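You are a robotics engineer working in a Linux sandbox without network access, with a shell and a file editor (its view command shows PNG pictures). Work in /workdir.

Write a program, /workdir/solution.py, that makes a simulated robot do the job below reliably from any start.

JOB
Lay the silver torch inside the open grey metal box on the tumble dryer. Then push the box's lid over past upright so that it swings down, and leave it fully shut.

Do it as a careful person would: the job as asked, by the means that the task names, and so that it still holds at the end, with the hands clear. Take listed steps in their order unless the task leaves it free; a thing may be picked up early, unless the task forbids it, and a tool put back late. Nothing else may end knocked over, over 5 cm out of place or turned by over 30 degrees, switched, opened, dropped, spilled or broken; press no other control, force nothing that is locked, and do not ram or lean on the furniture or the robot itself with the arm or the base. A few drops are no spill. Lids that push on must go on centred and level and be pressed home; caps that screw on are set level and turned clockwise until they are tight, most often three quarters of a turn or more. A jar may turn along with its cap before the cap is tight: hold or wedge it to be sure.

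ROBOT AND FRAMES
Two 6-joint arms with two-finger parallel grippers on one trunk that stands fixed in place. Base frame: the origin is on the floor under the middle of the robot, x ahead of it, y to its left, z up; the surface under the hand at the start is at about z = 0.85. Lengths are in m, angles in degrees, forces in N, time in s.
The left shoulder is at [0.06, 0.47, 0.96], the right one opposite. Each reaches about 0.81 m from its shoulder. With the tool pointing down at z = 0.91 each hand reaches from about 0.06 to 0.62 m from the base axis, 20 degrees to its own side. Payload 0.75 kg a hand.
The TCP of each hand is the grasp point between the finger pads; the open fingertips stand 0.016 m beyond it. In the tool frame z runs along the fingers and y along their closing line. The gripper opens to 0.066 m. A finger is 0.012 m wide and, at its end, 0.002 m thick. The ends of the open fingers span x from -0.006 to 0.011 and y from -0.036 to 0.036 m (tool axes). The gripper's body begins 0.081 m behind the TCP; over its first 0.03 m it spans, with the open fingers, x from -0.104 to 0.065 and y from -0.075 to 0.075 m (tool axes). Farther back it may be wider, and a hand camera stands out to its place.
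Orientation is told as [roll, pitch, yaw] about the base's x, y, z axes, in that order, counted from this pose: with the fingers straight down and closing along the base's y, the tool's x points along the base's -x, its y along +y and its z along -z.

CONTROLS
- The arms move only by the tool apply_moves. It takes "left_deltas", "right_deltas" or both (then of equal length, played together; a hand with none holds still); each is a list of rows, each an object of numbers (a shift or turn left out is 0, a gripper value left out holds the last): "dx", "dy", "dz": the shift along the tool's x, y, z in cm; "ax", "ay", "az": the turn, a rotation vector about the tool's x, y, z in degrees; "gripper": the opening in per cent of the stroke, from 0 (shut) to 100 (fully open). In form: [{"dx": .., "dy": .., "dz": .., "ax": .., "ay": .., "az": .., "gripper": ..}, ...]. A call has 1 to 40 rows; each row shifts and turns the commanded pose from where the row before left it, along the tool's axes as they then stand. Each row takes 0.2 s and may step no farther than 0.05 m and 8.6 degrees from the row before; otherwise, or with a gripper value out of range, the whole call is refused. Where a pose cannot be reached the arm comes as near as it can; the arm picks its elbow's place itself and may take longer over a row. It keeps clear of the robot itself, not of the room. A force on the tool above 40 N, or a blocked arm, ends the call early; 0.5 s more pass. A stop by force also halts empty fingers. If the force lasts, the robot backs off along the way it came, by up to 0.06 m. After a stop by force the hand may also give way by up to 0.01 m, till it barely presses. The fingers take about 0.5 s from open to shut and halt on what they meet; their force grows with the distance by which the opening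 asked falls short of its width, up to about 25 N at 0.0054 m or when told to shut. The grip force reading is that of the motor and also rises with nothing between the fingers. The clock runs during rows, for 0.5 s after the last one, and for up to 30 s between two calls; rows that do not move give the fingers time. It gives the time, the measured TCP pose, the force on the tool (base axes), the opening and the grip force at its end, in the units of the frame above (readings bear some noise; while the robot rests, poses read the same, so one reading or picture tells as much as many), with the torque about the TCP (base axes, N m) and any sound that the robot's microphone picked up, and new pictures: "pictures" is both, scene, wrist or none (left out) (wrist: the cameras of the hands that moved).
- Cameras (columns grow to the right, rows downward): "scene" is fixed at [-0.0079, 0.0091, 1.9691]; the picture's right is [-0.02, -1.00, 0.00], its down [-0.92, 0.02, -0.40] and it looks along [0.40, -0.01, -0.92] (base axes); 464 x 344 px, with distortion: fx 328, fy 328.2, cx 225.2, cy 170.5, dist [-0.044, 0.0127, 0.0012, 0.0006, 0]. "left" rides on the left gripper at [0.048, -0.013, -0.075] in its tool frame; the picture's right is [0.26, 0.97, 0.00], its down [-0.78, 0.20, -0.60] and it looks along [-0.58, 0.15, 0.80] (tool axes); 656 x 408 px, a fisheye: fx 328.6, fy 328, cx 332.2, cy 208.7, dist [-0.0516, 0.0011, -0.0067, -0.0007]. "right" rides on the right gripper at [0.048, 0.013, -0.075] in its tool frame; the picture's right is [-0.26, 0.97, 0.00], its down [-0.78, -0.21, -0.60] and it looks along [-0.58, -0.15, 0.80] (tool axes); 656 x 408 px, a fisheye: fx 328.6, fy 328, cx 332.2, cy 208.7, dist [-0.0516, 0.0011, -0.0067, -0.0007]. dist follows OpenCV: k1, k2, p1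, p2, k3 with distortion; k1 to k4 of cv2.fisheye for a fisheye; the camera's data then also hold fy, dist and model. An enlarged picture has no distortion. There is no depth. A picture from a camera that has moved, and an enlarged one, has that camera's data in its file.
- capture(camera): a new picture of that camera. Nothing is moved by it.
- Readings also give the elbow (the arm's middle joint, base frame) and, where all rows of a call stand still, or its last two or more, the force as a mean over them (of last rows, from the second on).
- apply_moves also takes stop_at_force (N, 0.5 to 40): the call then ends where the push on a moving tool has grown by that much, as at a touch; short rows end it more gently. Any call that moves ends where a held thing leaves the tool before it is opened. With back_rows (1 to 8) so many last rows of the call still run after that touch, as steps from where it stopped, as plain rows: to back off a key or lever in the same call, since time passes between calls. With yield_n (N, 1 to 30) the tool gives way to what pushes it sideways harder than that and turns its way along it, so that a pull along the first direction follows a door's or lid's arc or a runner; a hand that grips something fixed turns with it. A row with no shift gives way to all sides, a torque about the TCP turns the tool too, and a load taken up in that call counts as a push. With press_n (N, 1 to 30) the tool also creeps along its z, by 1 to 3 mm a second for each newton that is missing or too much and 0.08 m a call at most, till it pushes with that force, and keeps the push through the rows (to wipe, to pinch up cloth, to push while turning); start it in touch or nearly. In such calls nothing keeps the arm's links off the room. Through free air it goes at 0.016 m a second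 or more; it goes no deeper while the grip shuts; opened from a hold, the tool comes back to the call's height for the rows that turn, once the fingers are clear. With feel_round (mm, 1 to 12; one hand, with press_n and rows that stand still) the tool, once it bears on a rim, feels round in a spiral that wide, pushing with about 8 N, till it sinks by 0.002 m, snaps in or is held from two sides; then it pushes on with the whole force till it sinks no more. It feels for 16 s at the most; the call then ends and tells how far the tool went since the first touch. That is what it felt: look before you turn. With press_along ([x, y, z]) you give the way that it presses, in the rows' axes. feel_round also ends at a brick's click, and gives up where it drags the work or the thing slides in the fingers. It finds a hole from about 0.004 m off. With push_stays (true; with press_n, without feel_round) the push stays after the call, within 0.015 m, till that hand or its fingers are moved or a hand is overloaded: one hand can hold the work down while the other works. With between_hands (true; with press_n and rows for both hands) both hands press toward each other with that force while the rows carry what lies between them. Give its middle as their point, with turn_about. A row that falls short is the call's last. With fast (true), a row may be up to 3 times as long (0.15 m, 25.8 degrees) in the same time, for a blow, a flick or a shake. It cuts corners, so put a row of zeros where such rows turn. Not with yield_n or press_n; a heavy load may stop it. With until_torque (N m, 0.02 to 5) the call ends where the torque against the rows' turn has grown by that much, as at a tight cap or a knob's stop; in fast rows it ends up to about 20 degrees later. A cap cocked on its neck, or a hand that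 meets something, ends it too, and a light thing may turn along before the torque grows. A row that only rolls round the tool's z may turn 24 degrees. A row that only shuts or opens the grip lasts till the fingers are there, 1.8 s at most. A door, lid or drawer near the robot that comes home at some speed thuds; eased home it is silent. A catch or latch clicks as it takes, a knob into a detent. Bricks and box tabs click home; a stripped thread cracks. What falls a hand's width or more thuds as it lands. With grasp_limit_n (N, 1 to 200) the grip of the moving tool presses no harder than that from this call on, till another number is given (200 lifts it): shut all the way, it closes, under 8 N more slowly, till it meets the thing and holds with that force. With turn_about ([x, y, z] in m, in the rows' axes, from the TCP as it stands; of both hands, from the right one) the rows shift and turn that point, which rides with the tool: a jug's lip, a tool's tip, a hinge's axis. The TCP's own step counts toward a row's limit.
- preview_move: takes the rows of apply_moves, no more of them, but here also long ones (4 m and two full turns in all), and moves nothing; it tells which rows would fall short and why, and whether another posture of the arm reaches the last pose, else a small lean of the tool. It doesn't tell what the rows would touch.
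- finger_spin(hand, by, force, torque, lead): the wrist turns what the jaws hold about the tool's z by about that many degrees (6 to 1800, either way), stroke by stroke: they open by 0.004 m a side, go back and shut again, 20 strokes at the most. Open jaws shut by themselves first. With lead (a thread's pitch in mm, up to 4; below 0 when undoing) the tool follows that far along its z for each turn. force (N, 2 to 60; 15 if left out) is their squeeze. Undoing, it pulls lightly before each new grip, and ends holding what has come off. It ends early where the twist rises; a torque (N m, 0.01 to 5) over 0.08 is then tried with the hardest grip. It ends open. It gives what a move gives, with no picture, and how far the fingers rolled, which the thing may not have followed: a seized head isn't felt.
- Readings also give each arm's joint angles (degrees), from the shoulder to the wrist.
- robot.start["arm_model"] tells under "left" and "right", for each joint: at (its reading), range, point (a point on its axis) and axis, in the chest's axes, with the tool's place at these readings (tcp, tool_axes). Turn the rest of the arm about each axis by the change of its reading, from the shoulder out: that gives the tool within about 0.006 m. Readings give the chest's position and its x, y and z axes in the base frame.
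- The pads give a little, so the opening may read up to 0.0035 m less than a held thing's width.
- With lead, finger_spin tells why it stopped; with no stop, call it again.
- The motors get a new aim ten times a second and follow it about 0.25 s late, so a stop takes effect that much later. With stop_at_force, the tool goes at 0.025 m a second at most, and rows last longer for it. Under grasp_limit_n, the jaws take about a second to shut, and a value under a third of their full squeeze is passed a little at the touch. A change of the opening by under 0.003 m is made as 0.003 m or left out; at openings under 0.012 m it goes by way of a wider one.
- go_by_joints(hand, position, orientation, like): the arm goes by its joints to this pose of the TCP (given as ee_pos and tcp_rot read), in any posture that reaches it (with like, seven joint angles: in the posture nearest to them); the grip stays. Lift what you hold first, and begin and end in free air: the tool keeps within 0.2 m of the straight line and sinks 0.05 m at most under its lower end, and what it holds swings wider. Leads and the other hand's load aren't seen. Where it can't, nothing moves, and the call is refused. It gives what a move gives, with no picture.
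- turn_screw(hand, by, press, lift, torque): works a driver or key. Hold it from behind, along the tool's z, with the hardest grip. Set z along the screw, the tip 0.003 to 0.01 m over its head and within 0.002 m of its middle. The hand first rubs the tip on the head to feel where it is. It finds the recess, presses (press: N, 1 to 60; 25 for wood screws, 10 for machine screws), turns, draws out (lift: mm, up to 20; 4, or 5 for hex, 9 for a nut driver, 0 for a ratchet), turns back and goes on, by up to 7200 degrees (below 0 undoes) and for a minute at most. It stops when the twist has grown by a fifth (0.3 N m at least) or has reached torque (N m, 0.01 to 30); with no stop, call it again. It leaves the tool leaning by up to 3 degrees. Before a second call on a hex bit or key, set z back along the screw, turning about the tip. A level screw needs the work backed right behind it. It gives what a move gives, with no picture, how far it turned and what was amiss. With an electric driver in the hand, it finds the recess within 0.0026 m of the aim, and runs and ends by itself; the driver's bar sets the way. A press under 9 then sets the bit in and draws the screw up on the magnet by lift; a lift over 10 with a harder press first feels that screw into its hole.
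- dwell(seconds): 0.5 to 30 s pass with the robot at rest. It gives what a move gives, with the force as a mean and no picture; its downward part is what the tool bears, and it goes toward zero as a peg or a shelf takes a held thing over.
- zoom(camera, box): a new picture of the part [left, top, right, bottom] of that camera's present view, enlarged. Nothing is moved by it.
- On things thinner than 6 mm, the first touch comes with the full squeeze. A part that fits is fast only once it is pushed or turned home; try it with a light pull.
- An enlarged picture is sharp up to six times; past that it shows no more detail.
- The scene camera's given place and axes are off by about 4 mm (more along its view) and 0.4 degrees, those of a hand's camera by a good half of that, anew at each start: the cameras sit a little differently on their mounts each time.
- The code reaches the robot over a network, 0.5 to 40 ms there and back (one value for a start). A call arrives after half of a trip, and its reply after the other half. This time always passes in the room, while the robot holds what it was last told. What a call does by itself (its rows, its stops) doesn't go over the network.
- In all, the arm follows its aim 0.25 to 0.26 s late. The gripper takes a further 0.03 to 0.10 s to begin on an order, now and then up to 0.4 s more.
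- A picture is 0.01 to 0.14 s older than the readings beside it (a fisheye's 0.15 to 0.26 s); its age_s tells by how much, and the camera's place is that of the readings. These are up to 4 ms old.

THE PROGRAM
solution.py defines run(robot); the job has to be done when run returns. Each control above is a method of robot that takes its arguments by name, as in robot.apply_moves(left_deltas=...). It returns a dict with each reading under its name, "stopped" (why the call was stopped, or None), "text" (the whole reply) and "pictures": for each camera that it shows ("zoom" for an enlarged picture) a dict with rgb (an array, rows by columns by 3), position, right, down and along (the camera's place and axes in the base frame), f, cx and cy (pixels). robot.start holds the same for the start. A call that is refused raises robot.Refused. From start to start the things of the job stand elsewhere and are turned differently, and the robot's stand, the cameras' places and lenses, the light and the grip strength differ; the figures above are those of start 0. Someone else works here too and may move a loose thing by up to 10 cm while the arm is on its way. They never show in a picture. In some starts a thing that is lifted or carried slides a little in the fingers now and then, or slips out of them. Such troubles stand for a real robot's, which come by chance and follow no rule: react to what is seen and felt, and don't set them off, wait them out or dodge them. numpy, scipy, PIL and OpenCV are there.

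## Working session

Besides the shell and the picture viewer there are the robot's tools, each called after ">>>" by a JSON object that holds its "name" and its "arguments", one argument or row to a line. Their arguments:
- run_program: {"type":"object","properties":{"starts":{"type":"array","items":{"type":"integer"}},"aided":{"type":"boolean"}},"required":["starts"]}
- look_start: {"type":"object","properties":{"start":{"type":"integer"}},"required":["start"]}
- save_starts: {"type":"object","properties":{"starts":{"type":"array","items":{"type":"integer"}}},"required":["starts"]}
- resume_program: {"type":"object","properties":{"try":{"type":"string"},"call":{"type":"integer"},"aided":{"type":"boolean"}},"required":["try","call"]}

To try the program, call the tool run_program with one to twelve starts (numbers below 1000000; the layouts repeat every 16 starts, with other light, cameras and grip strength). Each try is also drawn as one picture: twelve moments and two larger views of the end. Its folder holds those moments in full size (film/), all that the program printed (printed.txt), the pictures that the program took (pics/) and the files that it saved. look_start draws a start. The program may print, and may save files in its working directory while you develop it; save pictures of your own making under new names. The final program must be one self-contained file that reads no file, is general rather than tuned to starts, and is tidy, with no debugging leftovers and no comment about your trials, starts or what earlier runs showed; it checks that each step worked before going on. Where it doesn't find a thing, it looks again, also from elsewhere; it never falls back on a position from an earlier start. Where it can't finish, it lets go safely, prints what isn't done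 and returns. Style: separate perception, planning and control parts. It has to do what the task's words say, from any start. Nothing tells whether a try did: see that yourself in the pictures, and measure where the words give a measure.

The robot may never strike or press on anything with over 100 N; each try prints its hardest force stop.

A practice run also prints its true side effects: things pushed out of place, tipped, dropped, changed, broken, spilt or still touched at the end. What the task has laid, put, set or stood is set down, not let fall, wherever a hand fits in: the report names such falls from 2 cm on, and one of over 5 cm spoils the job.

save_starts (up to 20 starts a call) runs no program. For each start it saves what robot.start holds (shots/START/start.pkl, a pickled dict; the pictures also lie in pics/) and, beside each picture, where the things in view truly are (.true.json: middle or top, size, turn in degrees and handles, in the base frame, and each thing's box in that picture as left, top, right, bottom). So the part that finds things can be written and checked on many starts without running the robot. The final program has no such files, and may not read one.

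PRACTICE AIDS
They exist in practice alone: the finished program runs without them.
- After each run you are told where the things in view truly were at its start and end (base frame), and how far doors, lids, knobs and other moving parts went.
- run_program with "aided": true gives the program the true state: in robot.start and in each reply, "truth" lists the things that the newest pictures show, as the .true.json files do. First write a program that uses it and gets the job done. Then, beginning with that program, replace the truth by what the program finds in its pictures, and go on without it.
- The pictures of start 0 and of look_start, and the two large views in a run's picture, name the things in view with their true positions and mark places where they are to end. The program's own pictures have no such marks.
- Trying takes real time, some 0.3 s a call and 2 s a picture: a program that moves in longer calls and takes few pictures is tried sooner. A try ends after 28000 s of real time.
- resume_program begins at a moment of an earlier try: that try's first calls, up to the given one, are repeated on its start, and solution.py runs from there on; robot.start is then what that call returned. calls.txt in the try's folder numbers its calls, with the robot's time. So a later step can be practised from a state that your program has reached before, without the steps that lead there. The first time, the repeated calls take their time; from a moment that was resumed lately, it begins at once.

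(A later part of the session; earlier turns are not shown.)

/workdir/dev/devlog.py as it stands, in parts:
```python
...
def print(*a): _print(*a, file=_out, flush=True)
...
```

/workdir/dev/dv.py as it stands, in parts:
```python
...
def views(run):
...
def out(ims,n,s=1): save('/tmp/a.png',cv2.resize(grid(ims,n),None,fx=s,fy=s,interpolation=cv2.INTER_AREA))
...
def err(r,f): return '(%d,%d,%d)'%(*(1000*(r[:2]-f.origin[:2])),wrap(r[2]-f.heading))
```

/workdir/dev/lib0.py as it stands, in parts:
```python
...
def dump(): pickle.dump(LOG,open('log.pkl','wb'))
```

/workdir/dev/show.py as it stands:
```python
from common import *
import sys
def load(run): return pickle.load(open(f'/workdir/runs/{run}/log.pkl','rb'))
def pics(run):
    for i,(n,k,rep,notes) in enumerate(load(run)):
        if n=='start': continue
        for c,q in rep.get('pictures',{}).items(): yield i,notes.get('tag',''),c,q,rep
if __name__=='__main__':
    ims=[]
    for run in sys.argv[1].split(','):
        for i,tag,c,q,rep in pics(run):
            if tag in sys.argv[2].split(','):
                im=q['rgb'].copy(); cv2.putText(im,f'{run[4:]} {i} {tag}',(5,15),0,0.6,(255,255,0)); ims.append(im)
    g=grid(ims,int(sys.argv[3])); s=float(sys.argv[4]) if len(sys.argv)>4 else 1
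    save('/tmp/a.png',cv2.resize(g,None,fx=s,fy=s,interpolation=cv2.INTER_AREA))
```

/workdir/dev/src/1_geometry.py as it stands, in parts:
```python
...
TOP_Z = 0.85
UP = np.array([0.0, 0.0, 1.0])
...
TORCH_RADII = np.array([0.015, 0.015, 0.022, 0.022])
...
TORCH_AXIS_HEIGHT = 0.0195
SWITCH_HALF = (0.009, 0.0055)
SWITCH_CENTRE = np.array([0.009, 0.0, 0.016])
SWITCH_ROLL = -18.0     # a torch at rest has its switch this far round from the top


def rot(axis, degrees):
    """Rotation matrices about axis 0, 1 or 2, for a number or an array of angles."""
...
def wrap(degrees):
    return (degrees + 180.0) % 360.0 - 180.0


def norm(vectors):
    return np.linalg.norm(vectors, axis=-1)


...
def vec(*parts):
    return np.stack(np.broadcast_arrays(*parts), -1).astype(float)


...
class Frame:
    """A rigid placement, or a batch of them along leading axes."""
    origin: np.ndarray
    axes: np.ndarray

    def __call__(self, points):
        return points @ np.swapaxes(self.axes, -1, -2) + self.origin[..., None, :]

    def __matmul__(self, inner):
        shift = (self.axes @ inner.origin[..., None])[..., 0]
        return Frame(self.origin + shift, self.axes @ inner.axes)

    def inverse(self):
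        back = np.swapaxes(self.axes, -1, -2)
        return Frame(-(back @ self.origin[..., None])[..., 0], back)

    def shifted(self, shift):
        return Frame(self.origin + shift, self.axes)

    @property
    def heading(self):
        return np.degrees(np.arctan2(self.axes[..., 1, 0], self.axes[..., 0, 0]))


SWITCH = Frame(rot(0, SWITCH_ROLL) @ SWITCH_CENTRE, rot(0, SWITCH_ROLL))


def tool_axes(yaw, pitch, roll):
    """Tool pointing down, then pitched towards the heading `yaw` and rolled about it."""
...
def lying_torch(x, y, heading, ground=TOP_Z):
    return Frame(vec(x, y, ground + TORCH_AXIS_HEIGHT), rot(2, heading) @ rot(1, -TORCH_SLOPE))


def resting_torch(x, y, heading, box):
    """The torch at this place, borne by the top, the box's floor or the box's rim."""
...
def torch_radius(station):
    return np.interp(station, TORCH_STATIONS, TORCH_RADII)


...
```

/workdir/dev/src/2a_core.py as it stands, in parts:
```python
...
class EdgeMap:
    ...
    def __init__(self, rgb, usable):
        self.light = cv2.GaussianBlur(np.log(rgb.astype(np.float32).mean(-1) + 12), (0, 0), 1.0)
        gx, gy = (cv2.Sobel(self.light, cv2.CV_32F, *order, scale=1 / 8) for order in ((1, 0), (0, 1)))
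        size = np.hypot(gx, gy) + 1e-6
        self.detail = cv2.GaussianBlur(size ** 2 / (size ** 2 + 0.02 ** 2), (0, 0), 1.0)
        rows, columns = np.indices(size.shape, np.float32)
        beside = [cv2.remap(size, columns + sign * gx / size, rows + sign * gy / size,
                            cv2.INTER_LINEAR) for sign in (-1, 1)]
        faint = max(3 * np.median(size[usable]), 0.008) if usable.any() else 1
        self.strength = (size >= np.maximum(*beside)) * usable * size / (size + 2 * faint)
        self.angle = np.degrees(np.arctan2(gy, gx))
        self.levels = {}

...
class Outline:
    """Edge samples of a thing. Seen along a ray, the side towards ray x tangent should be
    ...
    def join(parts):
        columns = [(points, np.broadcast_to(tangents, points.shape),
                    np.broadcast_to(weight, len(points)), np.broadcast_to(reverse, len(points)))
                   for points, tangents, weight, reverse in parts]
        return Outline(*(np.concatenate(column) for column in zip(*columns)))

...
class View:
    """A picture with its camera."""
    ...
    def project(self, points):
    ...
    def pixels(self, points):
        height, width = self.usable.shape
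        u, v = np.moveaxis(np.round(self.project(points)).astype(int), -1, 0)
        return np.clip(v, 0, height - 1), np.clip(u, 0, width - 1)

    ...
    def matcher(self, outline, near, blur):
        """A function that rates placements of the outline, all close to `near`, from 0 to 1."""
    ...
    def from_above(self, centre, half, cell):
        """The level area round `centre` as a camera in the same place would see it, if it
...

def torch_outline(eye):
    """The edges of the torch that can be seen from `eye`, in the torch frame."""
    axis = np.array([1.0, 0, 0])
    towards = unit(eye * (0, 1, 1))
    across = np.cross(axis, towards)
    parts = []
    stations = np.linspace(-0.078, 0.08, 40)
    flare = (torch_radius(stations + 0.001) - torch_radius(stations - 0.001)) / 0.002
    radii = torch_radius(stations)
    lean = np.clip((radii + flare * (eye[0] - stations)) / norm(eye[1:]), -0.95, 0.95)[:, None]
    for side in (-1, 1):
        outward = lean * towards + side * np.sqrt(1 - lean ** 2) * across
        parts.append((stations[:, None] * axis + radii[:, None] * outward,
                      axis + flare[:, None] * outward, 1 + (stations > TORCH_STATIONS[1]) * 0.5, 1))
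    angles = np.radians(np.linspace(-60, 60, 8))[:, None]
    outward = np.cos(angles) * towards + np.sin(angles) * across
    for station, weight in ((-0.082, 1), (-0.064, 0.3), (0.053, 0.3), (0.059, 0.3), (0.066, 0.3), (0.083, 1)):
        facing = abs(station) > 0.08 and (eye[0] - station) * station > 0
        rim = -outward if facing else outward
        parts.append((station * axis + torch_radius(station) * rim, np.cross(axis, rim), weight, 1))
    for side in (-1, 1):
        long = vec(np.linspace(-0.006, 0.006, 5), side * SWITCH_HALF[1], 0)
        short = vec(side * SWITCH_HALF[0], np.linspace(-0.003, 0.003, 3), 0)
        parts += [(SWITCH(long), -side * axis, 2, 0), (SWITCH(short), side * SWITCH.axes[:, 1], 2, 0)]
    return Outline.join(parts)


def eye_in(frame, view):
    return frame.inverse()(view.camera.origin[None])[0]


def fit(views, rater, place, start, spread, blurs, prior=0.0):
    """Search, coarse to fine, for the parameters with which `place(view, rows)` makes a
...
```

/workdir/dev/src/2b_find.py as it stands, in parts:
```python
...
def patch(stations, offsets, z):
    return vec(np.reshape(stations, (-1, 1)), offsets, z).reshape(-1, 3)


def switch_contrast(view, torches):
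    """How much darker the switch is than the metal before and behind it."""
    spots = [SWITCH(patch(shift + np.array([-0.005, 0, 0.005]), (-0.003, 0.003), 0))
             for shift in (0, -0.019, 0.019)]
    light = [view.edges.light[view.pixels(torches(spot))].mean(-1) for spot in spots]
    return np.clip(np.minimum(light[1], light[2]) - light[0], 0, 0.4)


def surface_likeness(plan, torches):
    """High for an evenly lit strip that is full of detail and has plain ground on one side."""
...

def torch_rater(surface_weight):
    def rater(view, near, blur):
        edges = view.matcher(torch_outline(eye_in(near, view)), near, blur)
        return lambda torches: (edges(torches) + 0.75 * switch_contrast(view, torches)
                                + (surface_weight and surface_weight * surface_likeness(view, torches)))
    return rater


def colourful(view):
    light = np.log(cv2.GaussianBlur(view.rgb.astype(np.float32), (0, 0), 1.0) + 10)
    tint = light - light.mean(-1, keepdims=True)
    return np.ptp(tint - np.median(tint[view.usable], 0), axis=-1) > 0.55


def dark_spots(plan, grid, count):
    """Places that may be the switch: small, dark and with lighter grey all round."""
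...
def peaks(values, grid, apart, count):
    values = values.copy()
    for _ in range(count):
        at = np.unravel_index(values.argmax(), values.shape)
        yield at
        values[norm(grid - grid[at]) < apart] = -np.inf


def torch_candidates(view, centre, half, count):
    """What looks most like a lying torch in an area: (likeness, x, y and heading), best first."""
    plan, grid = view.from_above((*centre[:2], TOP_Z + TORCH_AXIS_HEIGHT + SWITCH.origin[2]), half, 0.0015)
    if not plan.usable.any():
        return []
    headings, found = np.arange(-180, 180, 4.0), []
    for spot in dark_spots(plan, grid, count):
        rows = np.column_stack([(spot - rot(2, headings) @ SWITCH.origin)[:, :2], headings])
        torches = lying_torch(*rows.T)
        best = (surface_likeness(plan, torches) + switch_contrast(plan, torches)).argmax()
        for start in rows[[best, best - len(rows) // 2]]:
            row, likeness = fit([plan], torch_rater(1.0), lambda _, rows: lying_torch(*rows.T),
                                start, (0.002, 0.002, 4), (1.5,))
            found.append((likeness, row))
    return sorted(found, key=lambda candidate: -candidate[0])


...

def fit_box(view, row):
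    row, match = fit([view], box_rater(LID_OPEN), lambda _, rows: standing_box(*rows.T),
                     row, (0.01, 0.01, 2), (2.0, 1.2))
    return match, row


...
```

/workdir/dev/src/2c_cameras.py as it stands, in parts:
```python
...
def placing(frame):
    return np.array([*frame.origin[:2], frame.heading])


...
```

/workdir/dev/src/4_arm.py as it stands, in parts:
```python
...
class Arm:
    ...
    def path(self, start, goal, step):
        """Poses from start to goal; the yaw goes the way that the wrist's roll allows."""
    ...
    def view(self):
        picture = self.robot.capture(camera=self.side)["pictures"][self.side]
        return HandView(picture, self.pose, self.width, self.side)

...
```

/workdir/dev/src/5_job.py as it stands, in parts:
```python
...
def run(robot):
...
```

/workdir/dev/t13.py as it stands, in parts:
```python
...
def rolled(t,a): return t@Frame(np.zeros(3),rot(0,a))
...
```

```bash
cd /workdir/dev; cp -r src src_v1; python - <<'E'
import re
def sub(path, old, new):
    s=open(path).read(); assert s.count(old)==1,(path,old,s.count(old)); open(path,'w').write(s.replace(old,new))
g='src/1_geometry.py'
sub(g,"""SWITCH_HALF = (0.009, 0.0055)
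SWITCH_CENTRE = np.array([0.009, 0.0, 0.016])
SWITCH_ROLL = -18.0     # a torch at rest has its switch this far round from the top
""","""GROOVES = np.array([0.052, 0.058, 0.0645])
SWITCH = np.array([0.009, 0.0, 0.016])
SWITCH_HALF = (0.009, 0.0055)
USUAL_ROLL = -18.0      # how far round from the top the switch is, unless the torch has rolled
""")
sub(g,"""SWITCH = Frame(rot(0, SWITCH_ROLL) @ SWITCH_CENTRE, rot(0, SWITCH_ROLL))


""","")
sub(g,"""    @property
    def heading(self):""","""    def rolled(self, degrees):
        return Frame(self.origin, self.axes @ rot(0, degrees))

    @property
    def heading(self):""")
c='src/2a_core.py'
sub(c,"""    for station, weight in ((-0.082, 1), (-0.064, 0.3), (0.053, 0.3), (0.059, 0.3), (0.066, 0.3), (0.083, 1)):
        facing = abs(station) > 0.08 and (eye[0] - station) * station > 0
        rim = -outward if facing else outward
        parts.append((station * axis + torch_radius(station) * rim, np.cross(axis, rim), weight, 1))
    for side in (-1, 1):
        long = vec(np.linspace(-0.006, 0.006, 5), side * SWITCH_HALF[1], 0)
        short = vec(side * SWITCH_HALF[0], np.linspace(-0.003, 0.003, 3), 0)
        parts += [(SWITCH(long), -side * axis, 2, 0), (SWITCH(short), side * SWITCH.axes[:, 1], 2, 0)]
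    return Outline.join(parts)
""","""    for station in (-0.082, -0.064, *GROOVES, 0.083):
        end = abs(station) > 0.08
        rim = -outward if end and (eye[0] - station) * station > 0 else outward
        parts.append((station * axis + torch_radius(station) * rim, np.cross(axis, rim),
                      1 if end else 0.3, 1))
    for side in (-1, 1) if shows_switch(eye) else ():
        long = vec(np.linspace(-0.006, 0.006, 5), side * SWITCH_HALF[1], 0)
        short = vec(side * SWITCH_HALF[0], np.linspace(-0.003, 0.003, 3), 0)
        parts += [(SWITCH + long, -side * axis, 2, 0), (SWITCH + short, (0, side, 0), 2, 0)]
    return Outline.join(parts)
""")
sub(c,'''def torch_outline(eye):''','''def shows_switch(eye):
    return eye[2] - SWITCH[2] > 0.5 * abs(eye[1])


def torch_outline(eye):''')
sub(c,"""        self.light = cv2.GaussianBlur(np.log(rgb.astype(np.float32).mean(-1) + 12), (0, 0), 1.0)
""","""        self.sharp = np.log(rgb.astype(np.float32).mean(-1) + 12)
        self.light = cv2.GaussianBlur(self.sharp, (0, 0), 1.0)
""")
f='src/2b_find.py'
sub(f,"spots = [SWITCH(patch(shift + np.array([-0.005, 0, 0.005]), (-0.003, 0.003), 0))","spots = [SWITCH + patch(shift + np.array([-0.005, 0, 0.005]), (-0.003, 0.003), 0)")
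s=open(f).read()
a=s.index("def torch_rater"); b=s.index("def colourful")
s=s[:a]+'''def groove_contrast(view, near, torches):
    """How much darker the three grooves round the head are than the metal between them."""
    eye = eye_in(near, view)
    facing = np.degrees(np.arctan2(-eye[1], eye[2]))
    arc = rot(0, facing + np.linspace(-35, 35, 9)) @ (TORCH_RADII[-1] * UP)
    stations = GROOVES[:, None, None] + np.array([[0], [-0.003], [0.003]])
    points = (vec(stations, 0, 0) + arc).reshape(-1, 3)
    light = view.edges.light[view.pixels(torches(points))]
    light = light.reshape(*light.shape[:-1], 3, 3, -1).mean(-1)
    return np.clip(light[..., 1:].min(-1) - light[..., 0], -0.1, 0.1).sum(-1)


def torch_rater(surface=0.0, grooves=0.0):
    """Rates by the edges, the switch if it shows, and with these weights by surface and grooves."""
    def rater(view, near, blur):
        eye = eye_in(near, view)
        edges = view.matcher(torch_outline(eye), near, blur)
        return lambda torches: (edges(torches)
                                + (shows_switch(eye) and 0.75 * switch_contrast(view, torches))
                                + (surface and surface * surface_likeness(view, torches))
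                                + (grooves and grooves * groove_contrast(view, near, torches)))
    return rater


'''+s[b:]
a=s.index("def torch_candidates"); b=s.index("def fit_box")
s=s[:a]+'''def guesses_by_switch(view, centre, half):
    """x, y and heading of what looks like a torch with its switch up, best first."""
    level = TOP_Z + TORCH_AXIS_HEIGHT + SWITCH[2]
    plan, grid = view.from_above((*centre[:2], level), half, 0.0015)
    if not plan.usable.any():
        return []

    def place(_, rows):
        return lying_torch(*rows.T).rolled(USUAL_ROLL)

    headings, found = np.arange(-180, 180, 4.0), []
    for spot in dark_spots(plan, grid, 12):
        middles = spot - rot(2, headings) @ rot(0, USUAL_ROLL) @ SWITCH
        rows = np.column_stack([middles[:, :2], headings])
        torches = place(plan, rows)
        best = (surface_likeness(plan, torches) + switch_contrast(plan, torches)).argmax()
        for start in rows[[best, best - len(rows) // 2]]:
            found.append(fit([plan], torch_rater(surface=1), place, start, (0.002, 0.002, 4), (1.5,)))
    return [row for row, _ in sorted(found, key=lambda result: -result[1])]


def guesses_by_grooves(view, centre, half, count):
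    """x, y and heading of torches whose head would explain three fine dark lines, best first."""
    level = TOP_Z + TORCH_AXIS_HEIGHT + TORCH_RADII[-1] + 0.003
    plan, grid = view.from_above((*centre[:2], level), half, 0.001)
    rows, columns = np.indices(plan.usable.shape, np.float32)

    def at(image, direction, offsets):
        return [cv2.remap(image, columns - float(offset * direction[1]), rows - float(offset * direction[0]),
                          cv2.INTER_LINEAR) for offset in offsets]

    headings, depths = np.arange(0, 180, 7.5), []
    for along, across, _ in np.swapaxes(rot(2, headings), -1, -2):
        band = np.mean(at(plan.edges.sharp, across, range(-8, 9, 2)), 0)
        valley = np.min(at(band, along, (-3, 3)), 0) - band
        depths.append(np.min(at(valley, along, (-6.25, 0, 6.25)), 0) * plan.usable)
    depths = np.array(depths)
    return [np.array([*(grid[peak] - GROOVES[1] * rot(2, heading)[:, 0])[:2], heading])
            for peak in peaks(depths.max(0), grid, 0.02, count)
            for heading in headings[depths[:, peak[0], peak[1]].argmax()] - np.array([0, 180])]


def fit_torch(view, row, box):
    """The match, frame and roll of the torch near x, y and heading `row` in a close-up."""
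    def refine(row, roll, spread, blurs):
        lift = lying_torch(*row).inverse() @ resting_torch(*row, box).rolled(roll)
        return fit([view], torch_rater(0.3, 1), lambda _, rows: lying_torch(*rows.T) @ lift,
                   row, spread, blurs)

    row, _ = refine(row, 180, (0.004, 0.004, 4), (2.5, 1.5))
    torch = resting_torch(*row, box)
    rolls = np.arange(-100, 100, 2)
    contrast = switch_contrast(view, torch.rolled(rolls))
    roll = rolls[contrast > 0.9 * contrast.max()].mean() if contrast.max() > 0.15 else 180
    row, match = refine(row, roll, (0.002, 0.002, 1.5), (1.2,))
    return match, resting_torch(*row, box), roll


'''+s[b:]
open(f,'w').write(s)
E
cat > t20.py <<'E'
from dv import *
import os,sys
from multiprocessing import Pool
RUNS=sorted(os.path.basename(p) for p in glob.glob('/workdir/runs/00[89]_*'))
def one(run):
    o=[]; seen=set()
    for tag,v,T in views(run):
        if tag.startswith('close_up<find_torch'):
            t=T['torch']; c=v.camera.origin+v.camera.axes[:,2]*(0.87-v.camera.origin[2])/v.camera.axes[2,2]
            key=tuple(np.round(c/0.01))+tuple(np.round(t.origin/0.01))
            if key in seen: continue
            seen.add(key); t0=time.time()
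            G=guesses_by_grooves(v,c,(0.16,0.16),3)
            res=[]
            for g in G:
                m,tt,roll=fit_torch(v,g,T['box']); n=tt.rolled(roll)
                ok=norm(tt.origin-t.origin)<0.025 and abs(wrap(tt.heading-t.heading))<10
                sw=shows_switch(eye_in(n,v))*0.75*switch_contrast(v,n)
                res.append(('T' if ok else 'f')+'%.2f'%m+('(sw%.2f gr%.2f su%.2f r%d %s)'%(sw,groove_contrast(v,n,n),surface_likeness(v,n),roll,err(placing(tt),t)) if ok or m>0.6 else ''))
            o.append(f'{run[-3:]} tilt{T["tt"].get("tilt")} '+' '.join(res)+' %.1fs'%(time.time()-t0))
    return '\n'.join(o)
with Pool(4) as p: print('\n'.join(p.map(one,RUNS)))
E
nproc; OMP_NUM_THREADS=1 python t20.py
```

```text
2
200 tilt0 f0.04 f0.33 f0.10 T0.96(sw0.30 gr0.20 su0.22 r-20 (11,3,0)) f0.39 f0.23 7.9s
200 tilt0 f0.29 T1.06(sw0.30 gr0.30 su0.30 r-20 (10,3,0)) f0.25 f0.40 f0.24 T0.39(sw0.00 gr0.20 su0.17 r180 (-2,-21,-3)) 8.3s
200 tilt0 f0.11 f0.30 f0.17 f-0.03 T0.88(sw0.30 gr0.30 su0.19 r-42 (14,9,0)) f0.11 8.5s
203 tilt0 f0.26 f0.33 f0.30 f0.05 f0.37 f0.08 8.1s
203 tilt0 T1.08(sw0.30 gr0.30 su0.30 r-17 (2,-2,0)) f0.22 T1.08(sw0.30 gr0.30 su0.30 r-17 (2,-2,0)) f0.23 f-0.01 f0.08 7.8s
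204 tilt0 f0.08 f-0.14 f0.03 f-0.15 f0.18 f-0.13 7.4s
204 tilt0 f0.22 f0.09 f-0.01 f0.09 f0.15 f0.02 7.8s
205 tilt0 f0.37 f0.04 f0.34 f0.13 f0.09 f0.04 6.6s
205 tilt0 f0.43 f0.12 f0.07 f0.24 f0.43 f0.12 5.9s
206 tilt0 f0.10 f-0.12 f0.49 f0.41 f0.17 f0.08 7.9s
206 tilt0 f0.74(sw0.00 gr0.24 su0.15 r180 (-125,-212,65)) f0.18 f0.15 f0.38 f0.01 f0.28 6.9s
206 tilt0 f0.42 f0.14 f0.02 f0.25 f0.19 f0.14 7.2s
207 tilt0 f0.16 f0.18 f0.27 f0.11 f0.21 f0.00 7.2s
207 tilt36 f0.23 f0.16 f0.14 f-0.07 f0.21 f-0.05 7.2s
208 tilt0 f0.23 f0.47 f-0.04 f0.23 f0.10 f0.06 7.8s
208 tilt0 f0.17 f0.45 f0.15 f0.07 f0.15 f0.73(sw0.30 gr0.25 su0.09 r39 (8,18,-179)) 8.2s
208 tilt0 f-0.13 f0.33 f0.33 f0.33 f0.20 f0.74(sw0.30 gr0.25 su0.03 r18 (16,10,179)) 12.1s
209 tilt0 f0.07 f0.04 f0.04 f0.04 f0.05 f0.02 7.1s
209 tilt0 f0.14 f0.03 f0.21 f0.03 f0.17 f0.06 7.7s
210 tilt0 f0.01 f-0.01 f0.01 f-0.01 f0.01 f-0.01 6.6s
210 tilt0 f0.45 f0.09 f-0.01 f0.29 f0.17 f0.22 7.3s
211 tilt0 f0.34 f0.20 f0.34 f0.44 f0.42 f0.21 7.1s
211 tilt0 f0.40 f0.09 f0.15 f0.03 f0.15 f0.23 8.5s
211 tilt0 f0.03 f0.09 f0.11 f0.14 f0.37 f0.42 7.8s
212 tilt0 f0.35 f0.10 T0.47(sw0.00 gr-0.17 su-0.36 r-66 (12,-16,2)) f0.30 f0.08 f0.21 8.7s
212 tilt0 f0.17 T1.03(sw0.30 gr0.26 su0.38 r-12 (1,0,0)) T1.03(sw0.30 gr0.27 su0.37 r-12 (1,0,0)) f0.15 f0.06 f0.13 7.9s
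213 tilt0 f0.22 T0.59(sw0.00 gr0.27 su0.22 r180 (3,-20,0)) f0.06 f0.36 f0.20 f0.18 6.5s
213 tilt0 f0.46 f0.13 f0.03 f0.10 f0.12 f0.13 8.1s
214 tilt0 f0.07 f0.04 f0.04 f0.05 f0.06 f0.05 7.4s
214 tilt0 f0.12 f0.19 f0.16 f0.29 f0.17 f0.06 6.8s
214 tilt72 f0.14 f0.04 f0.10 f-0.11 f0.13 f0.45 3.4s
215 tilt0 f0.20 f0.18 f0.39 T1.14(sw0.30 gr0.28 su0.47 r-19 (2,4,0)) f0.37 f0.35 4.5s
215 tilt0 f0.26 f0.17 f0.38 f0.12 f0.38 f0.06 3.3s
```

```bash
cd /workdir/dev; cat > t21.py <<'E'
from dv import *
import os,sys,pickle
RUNS=sorted(os.path.basename(p) for p in glob.glob('/workdir/runs/00[89]_*'))
D=[]
for run in RUNS:
    seen=set()
    for tag,v,T in views(run):
        if tag.startswith('close_up<find_torch'):
            t=T['torch']; c=v.camera.origin+v.camera.axes[:,2]*(0.87-v.camera.origin[2])/v.camera.axes[2,2]
            key=tuple(np.round(c/0.01))+tuple(np.round(t.origin/0.01))
            if key in seen: continue
            seen.add(key); D.append((run,v.picture,c,t.origin,t.axes,T['box'].origin,T['box'].axes,T['tt'].get('tilt')))
pickle.dump(D,open('/tmp/zooms.pkl','wb'))
ims=[]
for run,p,c,*_ in D[3::3][:12]:
    v=View(p); im=v.rgb.copy()
    for k,g in enumerate(guesses_by_grooves(v,c,(0.16,0.16),4)[::2]):
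        t=lying_torch(*g); u=v.project(t(np.array([[0.048,0,0.022],[0.068,0,0.022]]))).astype(int)
        cv2.line(im,tuple(u[0]),tuple(u[1]),(255,0,0),2); cv2.putText(im,str(k),tuple(u[0]),0,0.5,(255,255,0),2)
    ims.append(im)
out(ims,4,0.9)
E
python t21.py
```

```text
(no output)
```

View /tmp/a.png

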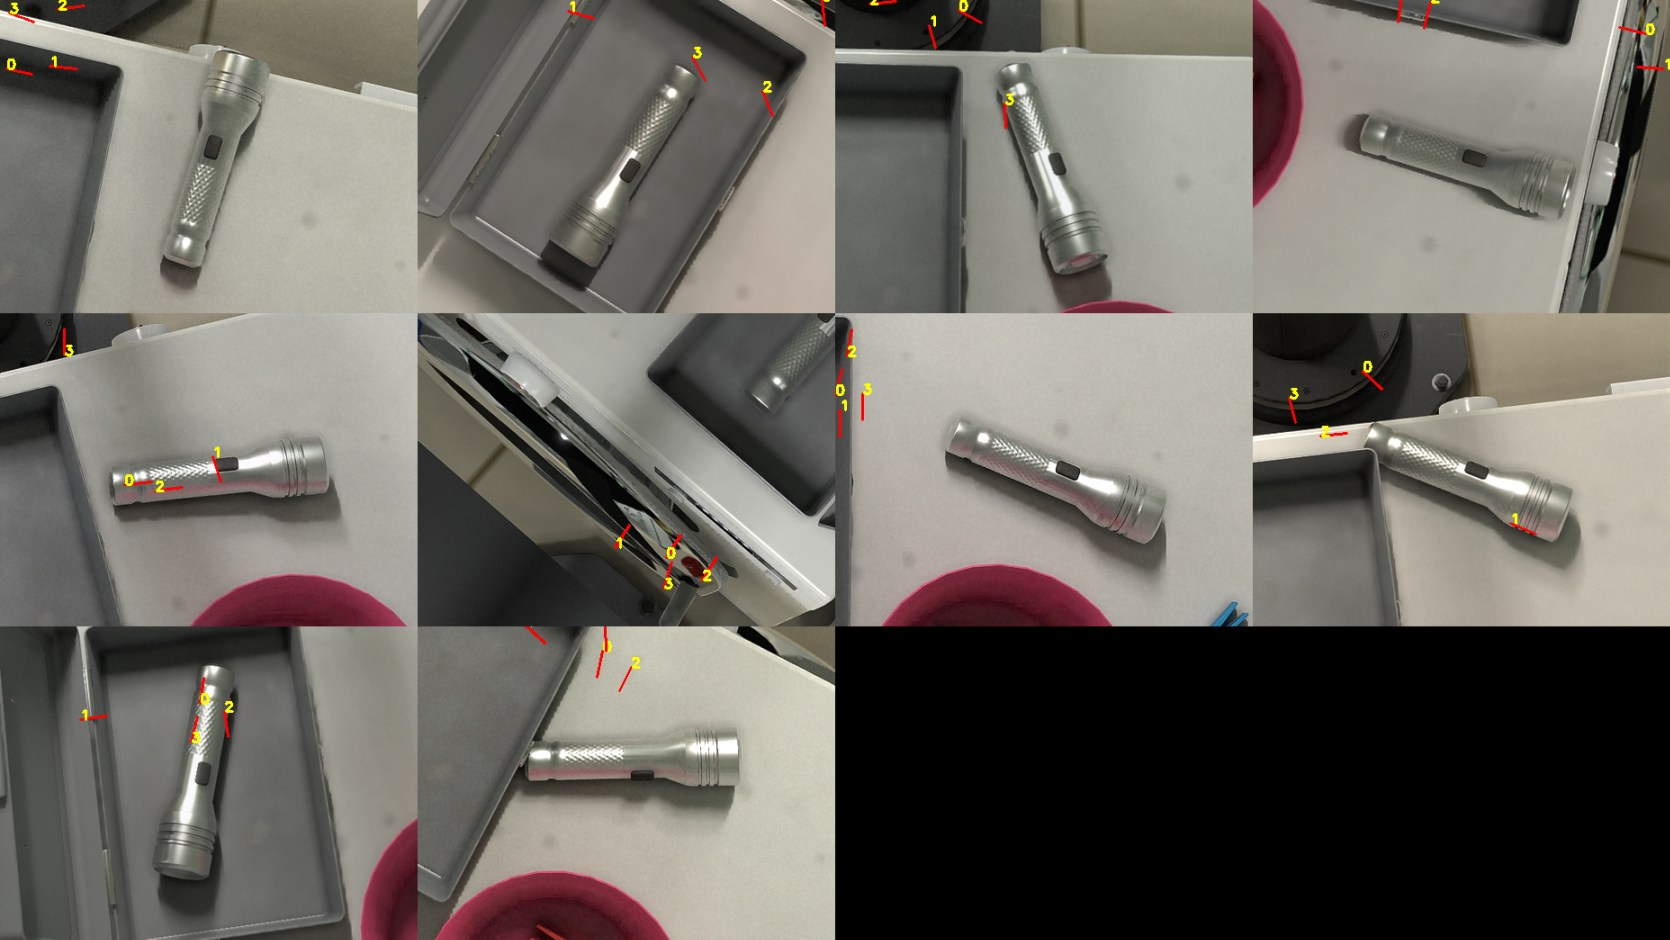

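```bash
cd /workdir/dev; cat > t22.py <<'E'
from dv import *
import pickle
D=pickle.load(open('/tmp/zooms.pkl','rb'))
ims=[]
for run,p,c,to,ta,*_ in D[3::3][:8]:
    v=View(p); t=Frame(to,ta)
    level = TOP_Z + TORCH_AXIS_HEIGHT + TORCH_RADII[-1] + 0.003
    h=t(np.array([[0.058,0,0]]))[0]
    plan, grid = v.from_above((*h[:2], level), (0.04,0.04), 0.001)
    ims.append(cv2.resize(plan.rgb,(400,400),interpolation=cv2.INTER_NEAREST))
out(ims,4)
E
python t22.py
```

```text
(no output)
```

View /tmp/a.png

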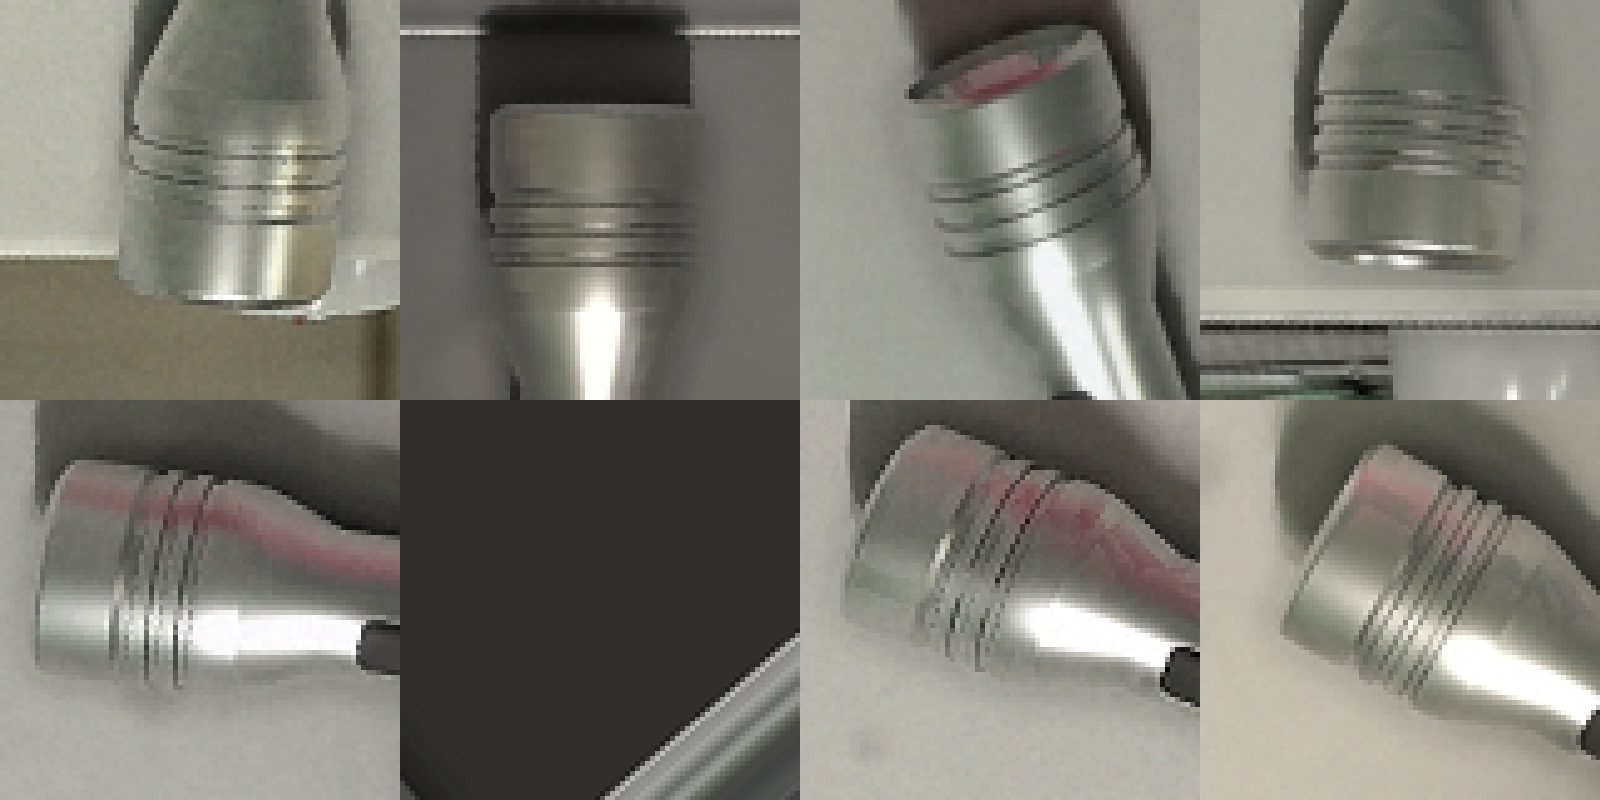

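```bash
cd /workdir/dev; cat > t22.py <<'E'
from dv import *
import pickle
D=pickle.load(open('/tmp/zooms.pkl','rb'))
ims=[]
for run,p,c,to,ta,*_ in D[3::3][:4]:
    v=View(p); t=Frame(to,ta)
    level = TOP_Z + TORCH_AXIS_HEIGHT + TORCH_RADII[-1] + 0.003
    plan, grid = v.from_above((*c[:2], level), (0.16,0.16), 0.001)
    rows, columns = np.indices(plan.usable.shape, np.float32)
    def at(image, direction, offsets):
        return [cv2.remap(image, columns - float(offset * direction[1]), rows - float(offset * direction[0]),
                          cv2.INTER_LINEAR) for offset in offsets]
    headings, depths = np.arange(0, 180, 7.5), []
    for along, across, _ in np.swapaxes(rot(2, headings), -1, -2):
        band = np.mean(at(plan.edges.light, across, range(-8, 9, 2)), 0)
        valley = np.min(at(band, along, (-3, 3)), 0) - band
        depths.append(np.min(at(valley, along, (-6.25, 0, 6.25)), 0) * plan.usable)
    d=np.array(depths).max(0); print(d.max(), plan.edges.sharp.dtype)
    ims.append(cv2.resize(plan.rgb,(400,400))); ims.append(cv2.resize(np.repeat(np.clip(d*2500,0,255).astype(np.uint8)[...,None],3,-1),(400,400)))
out(ims,4)
E
python t22.py
```

```text
0.008488261 float32
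0.011750938 float32
0.039325714 float32
0.058959007 float32
```

View /tmp/a.png

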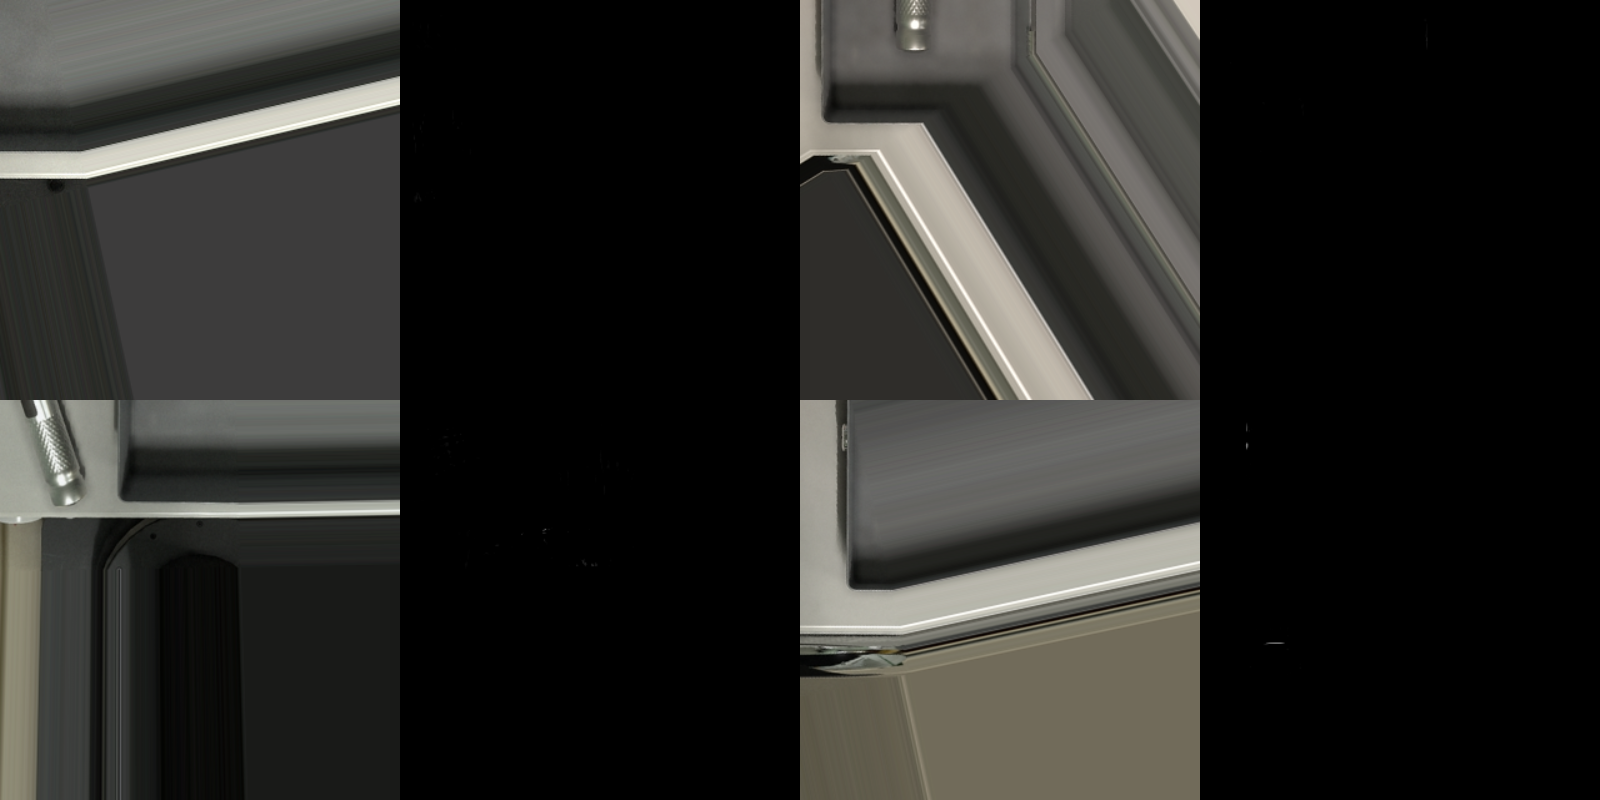

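```bash
cd /workdir/dev; sed -i 's/at(plan.edges.sharp, across/at(plan.edges.light, across/' src/2b_find.py; python - <<'E'
s=open('src/2a_core.py').read()
s=s.replace("""        self.sharp = np.log(rgb.astype(np.float32).mean(-1) + 12)
        self.light = cv2.GaussianBlur(self.sharp, (0, 0), 1.0)
""","""        self.light = cv2.GaussianBlur(np.log(rgb.astype(np.float32).mean(-1) + 12), (0, 0), 1.0)
""")
open('src/2a_core.py','w').write(s)
E
cat >> dv.py <<'E'
def middle(v,z=0.87):
    p=v.picture; h,w=v.rgb.shape[:2]; d=v.camera.axes@np.array([(w/2-p['cx'])/p['f'],(h/2-p['cy'])/p['f'],1])
    return v.camera.origin+d*(z-v.camera.origin[2])/d[2]
E
cat > t20.py <<'E'
from dv import *
import os,sys,pickle
from multiprocessing import Pool
D=pickle.load(open('/tmp/zooms.pkl','rb'))
def one(d):
    run,p,_,to,ta,bo,ba,tilt=d; v=View(p); c=middle(v); t=Frame(to,ta); box=Frame(bo,ba); t0=time.time()
    G=guesses_by_grooves(v,c,(0.16,0.16),2)
    res=[]
    for g in G:
        m,tt,roll=fit_torch(v,g,box); n=tt.rolled(roll)
        ok=norm(tt.origin-t.origin)<0.025 and abs(wrap(tt.heading-t.heading))<10
        sw=shows_switch(eye_in(n,v))*0.75*switch_contrast(v,n)
        res.append(('T' if ok else 'f')+'%.2f'%m+('(sw%.2f gr%.2f su%.2f r%d %s)'%(sw,groove_contrast(v,n,n),surface_likeness(v,n),roll,err(placing(tt),t)) if ok or m>0.6 else ''))
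    return f'{run[-3:]} tilt{tilt} '+' '.join(res)+' %.1fs'%(time.time()-t0)
with Pool(2) as p: print('\n'.join(p.map(one,D)))
E
OMP_NUM_THREADS=1 python t20.py
```

```text
200 tilt0 f0.04 f0.33 f0.10 T0.96(sw0.30 gr0.20 su0.22 r-20 (11,3,0)) 2.8s
200 tilt0 f0.30 f0.24 f0.31 T1.07(sw0.30 gr0.30 su0.31 r-20 (10,3,0)) 2.6s
200 tilt0 T0.89(sw0.30 gr0.30 su0.19 r-42 (14,9,0)) f0.11 f0.17 f0.04 2.7s
203 tilt0 f0.57 T1.14(sw0.30 gr0.30 su0.51 r-15 (2,-3,0)) T1.14(sw0.30 gr0.30 su0.51 r-15 (2,-3,0)) f0.39 2.8s
203 tilt0 T1.08(sw0.30 gr0.30 su0.30 r-17 (2,-2,0)) f0.23 T1.08(sw0.30 gr0.30 su0.30 r-17 (2,-2,0)) f0.22 3.0s
204 tilt0 f0.14 T1.01(sw0.30 gr0.29 su0.24 r-26 (-6,-1,3)) f0.22 T1.01(sw0.30 gr0.30 su0.24 r-26 (-6,-1,3)) 3.2s
204 tilt0 f0.32 T1.05(sw0.30 gr0.27 su0.39 r-13 (-5,1,0)) f0.32 T1.05(sw0.30 gr0.27 su0.39 r-13 (-5,1,0)) 3.1s
205 tilt0 T1.07(sw0.30 gr0.30 su0.33 r-26 (-5,0,1)) f0.43 T1.07(sw0.30 gr0.30 su0.33 r-26 (-5,0,1)) f0.44 2.8s
205 tilt0 f0.35 T0.97(sw0.30 gr0.28 su0.38 r-28 (-6,-2,2)) f0.25 T0.97(sw0.30 gr0.28 su0.38 r-28 (-6,-2,2)) 2.9s
206 tilt0 T1.06(sw0.30 gr0.30 su0.44 r-8 (-1,-1,0)) f0.31 f0.45 f0.41 2.8s
206 tilt0 T1.02(sw0.30 gr0.29 su0.15 r-30 (0,-4,0)) f0.34 T1.03(sw0.30 gr0.29 su0.15 r-29 (0,-4,0)) f0.34 2.7s
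206 tilt0 f0.49 T1.04(sw0.30 gr0.28 su0.16 r-25 (0,-2,0)) f0.57 T1.04(sw0.30 gr0.28 su0.16 r-25 (0,-2,0)) 2.9s
207 tilt0 f0.22 T1.05(sw0.30 gr0.24 su0.46 r-35 (14,0,-1)) f0.16 f0.28 2.8s
207 tilt36 f0.15 T0.47(sw0.00 gr0.18 su-0.24 r-74 (13,3,0)) f0.21 f-0.05 3.0s
208 tilt0 T1.06(sw0.30 gr0.29 su0.14 r-16 (1,10,0)) f0.35 T1.06(sw0.30 gr0.30 su0.15 r-15 (1,10,0)) f0.36 2.9s
208 tilt0 T1.02(sw0.30 gr0.30 su0.29 r-13 (1,10,0)) f0.34 T1.03(sw0.30 gr0.30 su0.29 r-13 (1,10,0)) f0.34 2.7s
208 tilt0 T0.99(sw0.30 gr0.30 su0.27 r-16 (0,10,0)) f0.61(sw0.29 gr0.28 su-0.17 r-3 (119,2,171)) T0.98(sw0.30 gr0.29 su0.29 r-16 (0,10,0)) f0.62(sw0.29 gr0.29 su-0.18 r-4 (119,3,171)) 2.9s
209 tilt0 f0.43 T1.12(sw0.30 gr0.30 su0.33 r-26 (3,14,0)) f0.42 T1.11(sw0.30 gr0.30 su0.33 r-26 (3,14,0)) 2.9s
209 tilt0 f0.14 f0.05 f0.17 f0.06 2.8s
210 tilt0 f0.38 T1.12(sw0.30 gr0.29 su0.43 r-24 (-4,3,1)) f0.38 T1.12(sw0.30 gr0.28 su0.43 r-24 (-3,3,1)) 2.8s
210 tilt0 f0.38 T0.96(sw0.30 gr0.23 su0.35 r-20 (-3,2,1)) f0.24 T0.98(sw0.30 gr0.29 su0.38 r-12 (-2,3,2)) 2.7s
211 tilt0 T1.04(sw0.30 gr0.27 su0.24 r-24 (7,5,1)) f0.33 T1.04(sw0.30 gr0.27 su0.24 r-24 (7,5,1)) f0.32 2.7s
211 tilt0 f0.03 f0.45 f0.25 f0.16 3.0s
211 tilt0 T0.98(sw0.30 gr0.29 su0.44 r-9 (4,8,0)) f0.31 T0.98(sw0.30 gr0.29 su0.44 r-9 (4,8,0)) f0.33 2.8s
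212 tilt0 T0.52(sw0.00 gr0.30 su-0.09 r-70 (10,-9,-1)) f0.30 f0.22 f0.10 3.0s
212 tilt0 f-0.16 T1.03(sw0.30 gr0.27 su0.37 r-12 (1,0,0)) T1.03(sw0.30 gr0.27 su0.37 r-12 (1,0,0)) f0.15 2.7s
213 tilt0 f0.33 T1.12(sw0.30 gr0.30 su0.38 r-26 (-2,9,0)) f0.22 T0.58(sw0.00 gr0.26 su0.22 r180 (3,-20,0)) 2.7s
213 tilt0 f0.61(sw0.29 gr0.26 su-0.30 r6 (109,-28,178)) T1.02(sw0.30 gr0.26 su0.18 r-19 (-2,10,0)) f0.61(sw0.30 gr0.21 su-0.28 r5 (109,-27,179)) T1.02(sw0.30 gr0.26 su0.19 r-19 (-2,10,0)) 2.9s
214 tilt0 T1.04(sw0.30 gr0.30 su0.41 r-24 (5,0,0)) f0.42 T1.04(sw0.30 gr0.30 su0.41 r-24 (5,0,0)) f0.36 2.8s
214 tilt0 T1.07(sw0.30 gr0.29 su0.43 r-23 (5,0,0)) f0.47 T1.07(sw0.30 gr0.29 su0.43 r-23 (5,0,0)) f0.47 2.9s
214 tilt72 T0.92(sw0.30 gr0.29 su0.04 r46 (6,1,-4)) f0.31 T0.92(sw0.30 gr0.29 su0.04 r46 (6,1,-4)) f0.31 3.0s
215 tilt0 f0.39 T1.15(sw0.30 gr0.29 su0.48 r-18 (2,4,0)) f0.36 f0.35 2.9s
215 tilt0 f0.20 f0.25 f0.26 f0.11 2.5s
```

```bash
cd /workdir/dev; python - <<'E'
f='src/2b_find.py'
s=open(f).read()
s=s.replace("""    depths = np.array(depths)
    return [np.array([*(grid[peak] - GROOVES[1] * rot(2, heading)[:, 0])[:2], heading])
            for peak in peaks(depths.max(0), grid, 0.02, count)
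""","""    depths = np.array([cv2.GaussianBlur(np.clip(depth, 0, 0.06), (0, 0), 5) for depth in depths])
    return [np.array([*(grid[peak] - GROOVES[1] * rot(2, heading)[:, 0])[:2], heading])
            for peak in peaks(depths.max(0), grid, 0.04, count)
""")
a=s.index("def fit_torch"); b=s.index("def fit_box")
s=s[:a]+'''def fit_torch(view, row, box):
    """The match, frame and roll of the torch near x, y and heading `row` in a close-up."""
    def refine(row, roll, spread, blurs):
        rest = resting_torch(*row, box).rolled(roll)
        about_head = Frame(GROOVES[1] * np.eye(3)[0], np.eye(3))
        head = lying_torch(*row) @ about_head
        lift = head.inverse() @ rest

        def place(_, rows):
            x, y, turn = rows.T
            return head @ Frame(vec(x, y, 0), rot(2, turn)) @ lift

        change, match = fit([view], torch_rater(0.5, 1), place, np.zeros(3), spread, blurs)
        return match, placing(place(view, change)), roll

    _, row, _ = refine(row, 180, (0.003, 0.005, 6), (2.5, 1.5))
    rolls = np.arange(-100, 100, 2)
    contrast = switch_contrast(view, resting_torch(*row, box).rolled(rolls))
    seen = rolls[contrast > 0.9 * contrast.max()].mean() if contrast.max() > 0.15 else 180
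    fits = [refine(row, roll, (0.002, 0.003, 2), (1.5,)) for roll in (USUAL_ROLL, seen)]
    match, row, roll = fits[int(fits[1][0] > fits[0][0] + 0.02)]
    return match, resting_torch(*row, box), roll


'''+s[b:]
s=s.replace("np.linspace(-35, 35, 9)","np.linspace(-60, 60, 13)")
open(f,'w').write(s)
E
OMP_NUM_THREADS=1 python t20.py
```

```text
200 tilt0 f0.37 T1.10(sw0.30 gr0.25 su0.24 r-18 (11,3,0)) f0.35 T1.09(sw0.30 gr0.25 su0.23 r-18 (11,3,0)) 4.1s
200 tilt0 f0.08 f0.11 f0.26 T1.15(sw0.30 gr0.29 su0.34 r-18 (10,3,0)) 3.6s
200 tilt0 T0.96(sw0.30 gr0.22 su0.24 r-18 (11,3,0)) f-0.01 f0.09 f-0.03 3.8s
203 tilt0 f0.40 T1.27(sw0.30 gr0.30 su0.56 r-18 (2,-2,0)) f0.35 f0.00 3.4s
203 tilt0 T1.16(sw0.30 gr0.30 su0.30 r-18 (2,-2,0)) f0.08 f0.11 f-0.22 3.5s
204 tilt0 f0.19 T1.07(sw0.30 gr0.24 su0.23 r-18 (-5,1,1)) f0.55 f0.07 3.7s
204 tilt0 T1.16(sw0.30 gr0.30 su0.35 r-11 (-5,1,0)) f0.27 f0.42 f-0.01 3.5s
205 tilt0 T1.20(sw0.30 gr0.30 su0.42 r-18 (-6,0,1)) f0.44 f0.23 f0.14 3.7s
205 tilt0 f0.33 T1.11(sw0.30 gr0.29 su0.41 r-18 (-5,0,1)) f0.28 f0.20 3.2s
206 tilt0 T1.18(sw0.30 gr0.28 su0.47 r-6 (-1,-1,0)) f0.23 f0.11 f0.01 3.3s
206 tilt0 T1.15(sw0.30 gr0.28 su0.23 r-18 (0,-4,0)) f0.29 f0.31 f0.33 3.5s
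206 tilt0 f0.53 T1.13(sw0.30 gr0.30 su0.12 r-18 (0,-1,0)) f0.39 f0.28 3.5s
207 tilt0 f0.41 T1.17(sw0.30 gr0.25 su0.43 r-33 (13,0,0)) f0.40 f0.23 3.7s
207 tilt36 f0.10 T0.98(sw0.25 gr0.17 su0.54 r-18 (13,-3,0)) f0.35 f0.20 3.5s
208 tilt0 T1.14(sw0.30 gr0.30 su0.16 r-18 (1,10,0)) f0.33 f-0.04 f0.02 3.4s
208 tilt0 T1.10(sw0.30 gr0.30 su0.25 r-18 (1,10,0)) f0.29 f-0.12 f0.08 3.9s
208 tilt0 T1.08(sw0.30 gr0.30 su0.33 r-18 (0,10,0)) f0.58 f0.42 f0.38 3.7s
209 tilt0 f0.38 T1.31(sw0.30 gr0.30 su0.39 r-18 (3,14,0)) f0.12 f0.14 3.7s
209 tilt0 f0.52 f-0.11 f0.36 f0.51 3.3s
210 tilt0 f0.32 T1.30(sw0.30 gr0.30 su0.43 r-18 (-3,3,1)) f0.11 T1.30(sw0.30 gr0.30 su0.43 r-18 (-3,3,1)) 3.6s
210 tilt0 f0.50 T1.10(sw0.30 gr0.28 su0.38 r-18 (-3,2,2)) f0.49 f0.03 3.4s
211 tilt0 T1.15(sw0.30 gr0.28 su0.27 r-18 (6,6,0)) f0.24 f-0.28 f0.02 3.4s
211 tilt0 f-0.04 f0.43 f0.11 f0.04 3.3s
211 tilt0 T1.09(sw0.30 gr0.29 su0.44 r-11 (4,7,0)) f0.11 f0.34 f0.26 3.3s
212 tilt0 T1.08(sw0.30 gr0.26 su0.17 r-18 (0,-2,0)) f0.24 f0.14 f0.35 3.3s
212 tilt0 T1.16(sw0.30 gr0.27 su0.36 r-18 (1,0,0)) f0.06 f0.30 f0.08 3.7s
213 tilt0 f0.31 T1.32(sw0.30 gr0.30 su0.40 r-18 (-2,9,0)) f0.66(sw0.00 gr0.00 su0.55 r-18 (-165,199,64)) f0.11 3.2s
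213 tilt0 f0.54 T1.09(sw0.30 gr0.28 su0.19 r-18 (-2,10,0)) f0.48 f0.18 3.5s
214 tilt0 T1.16(sw0.30 gr0.30 su0.45 r-18 (4,1,0)) f0.52 f0.18 f0.12 3.3s
214 tilt0 T1.16(sw0.30 gr0.30 su0.42 r-18 (5,0,0)) f0.40 f0.14 f0.23 3.2s
214 tilt72 T0.99(sw0.30 gr0.30 su0.07 r43 (5,1,-4)) f0.26 T0.99(sw0.30 gr0.30 su0.07 r43 (5,1,-4)) f0.26 3.5s
215 tilt0 f0.35 T1.29(sw0.30 gr0.30 su0.49 r-18 (3,4,0)) f0.39 f0.39 3.3s
215 tilt0 f0.13 f-0.19 f0.09 f0.15 3.2s
```

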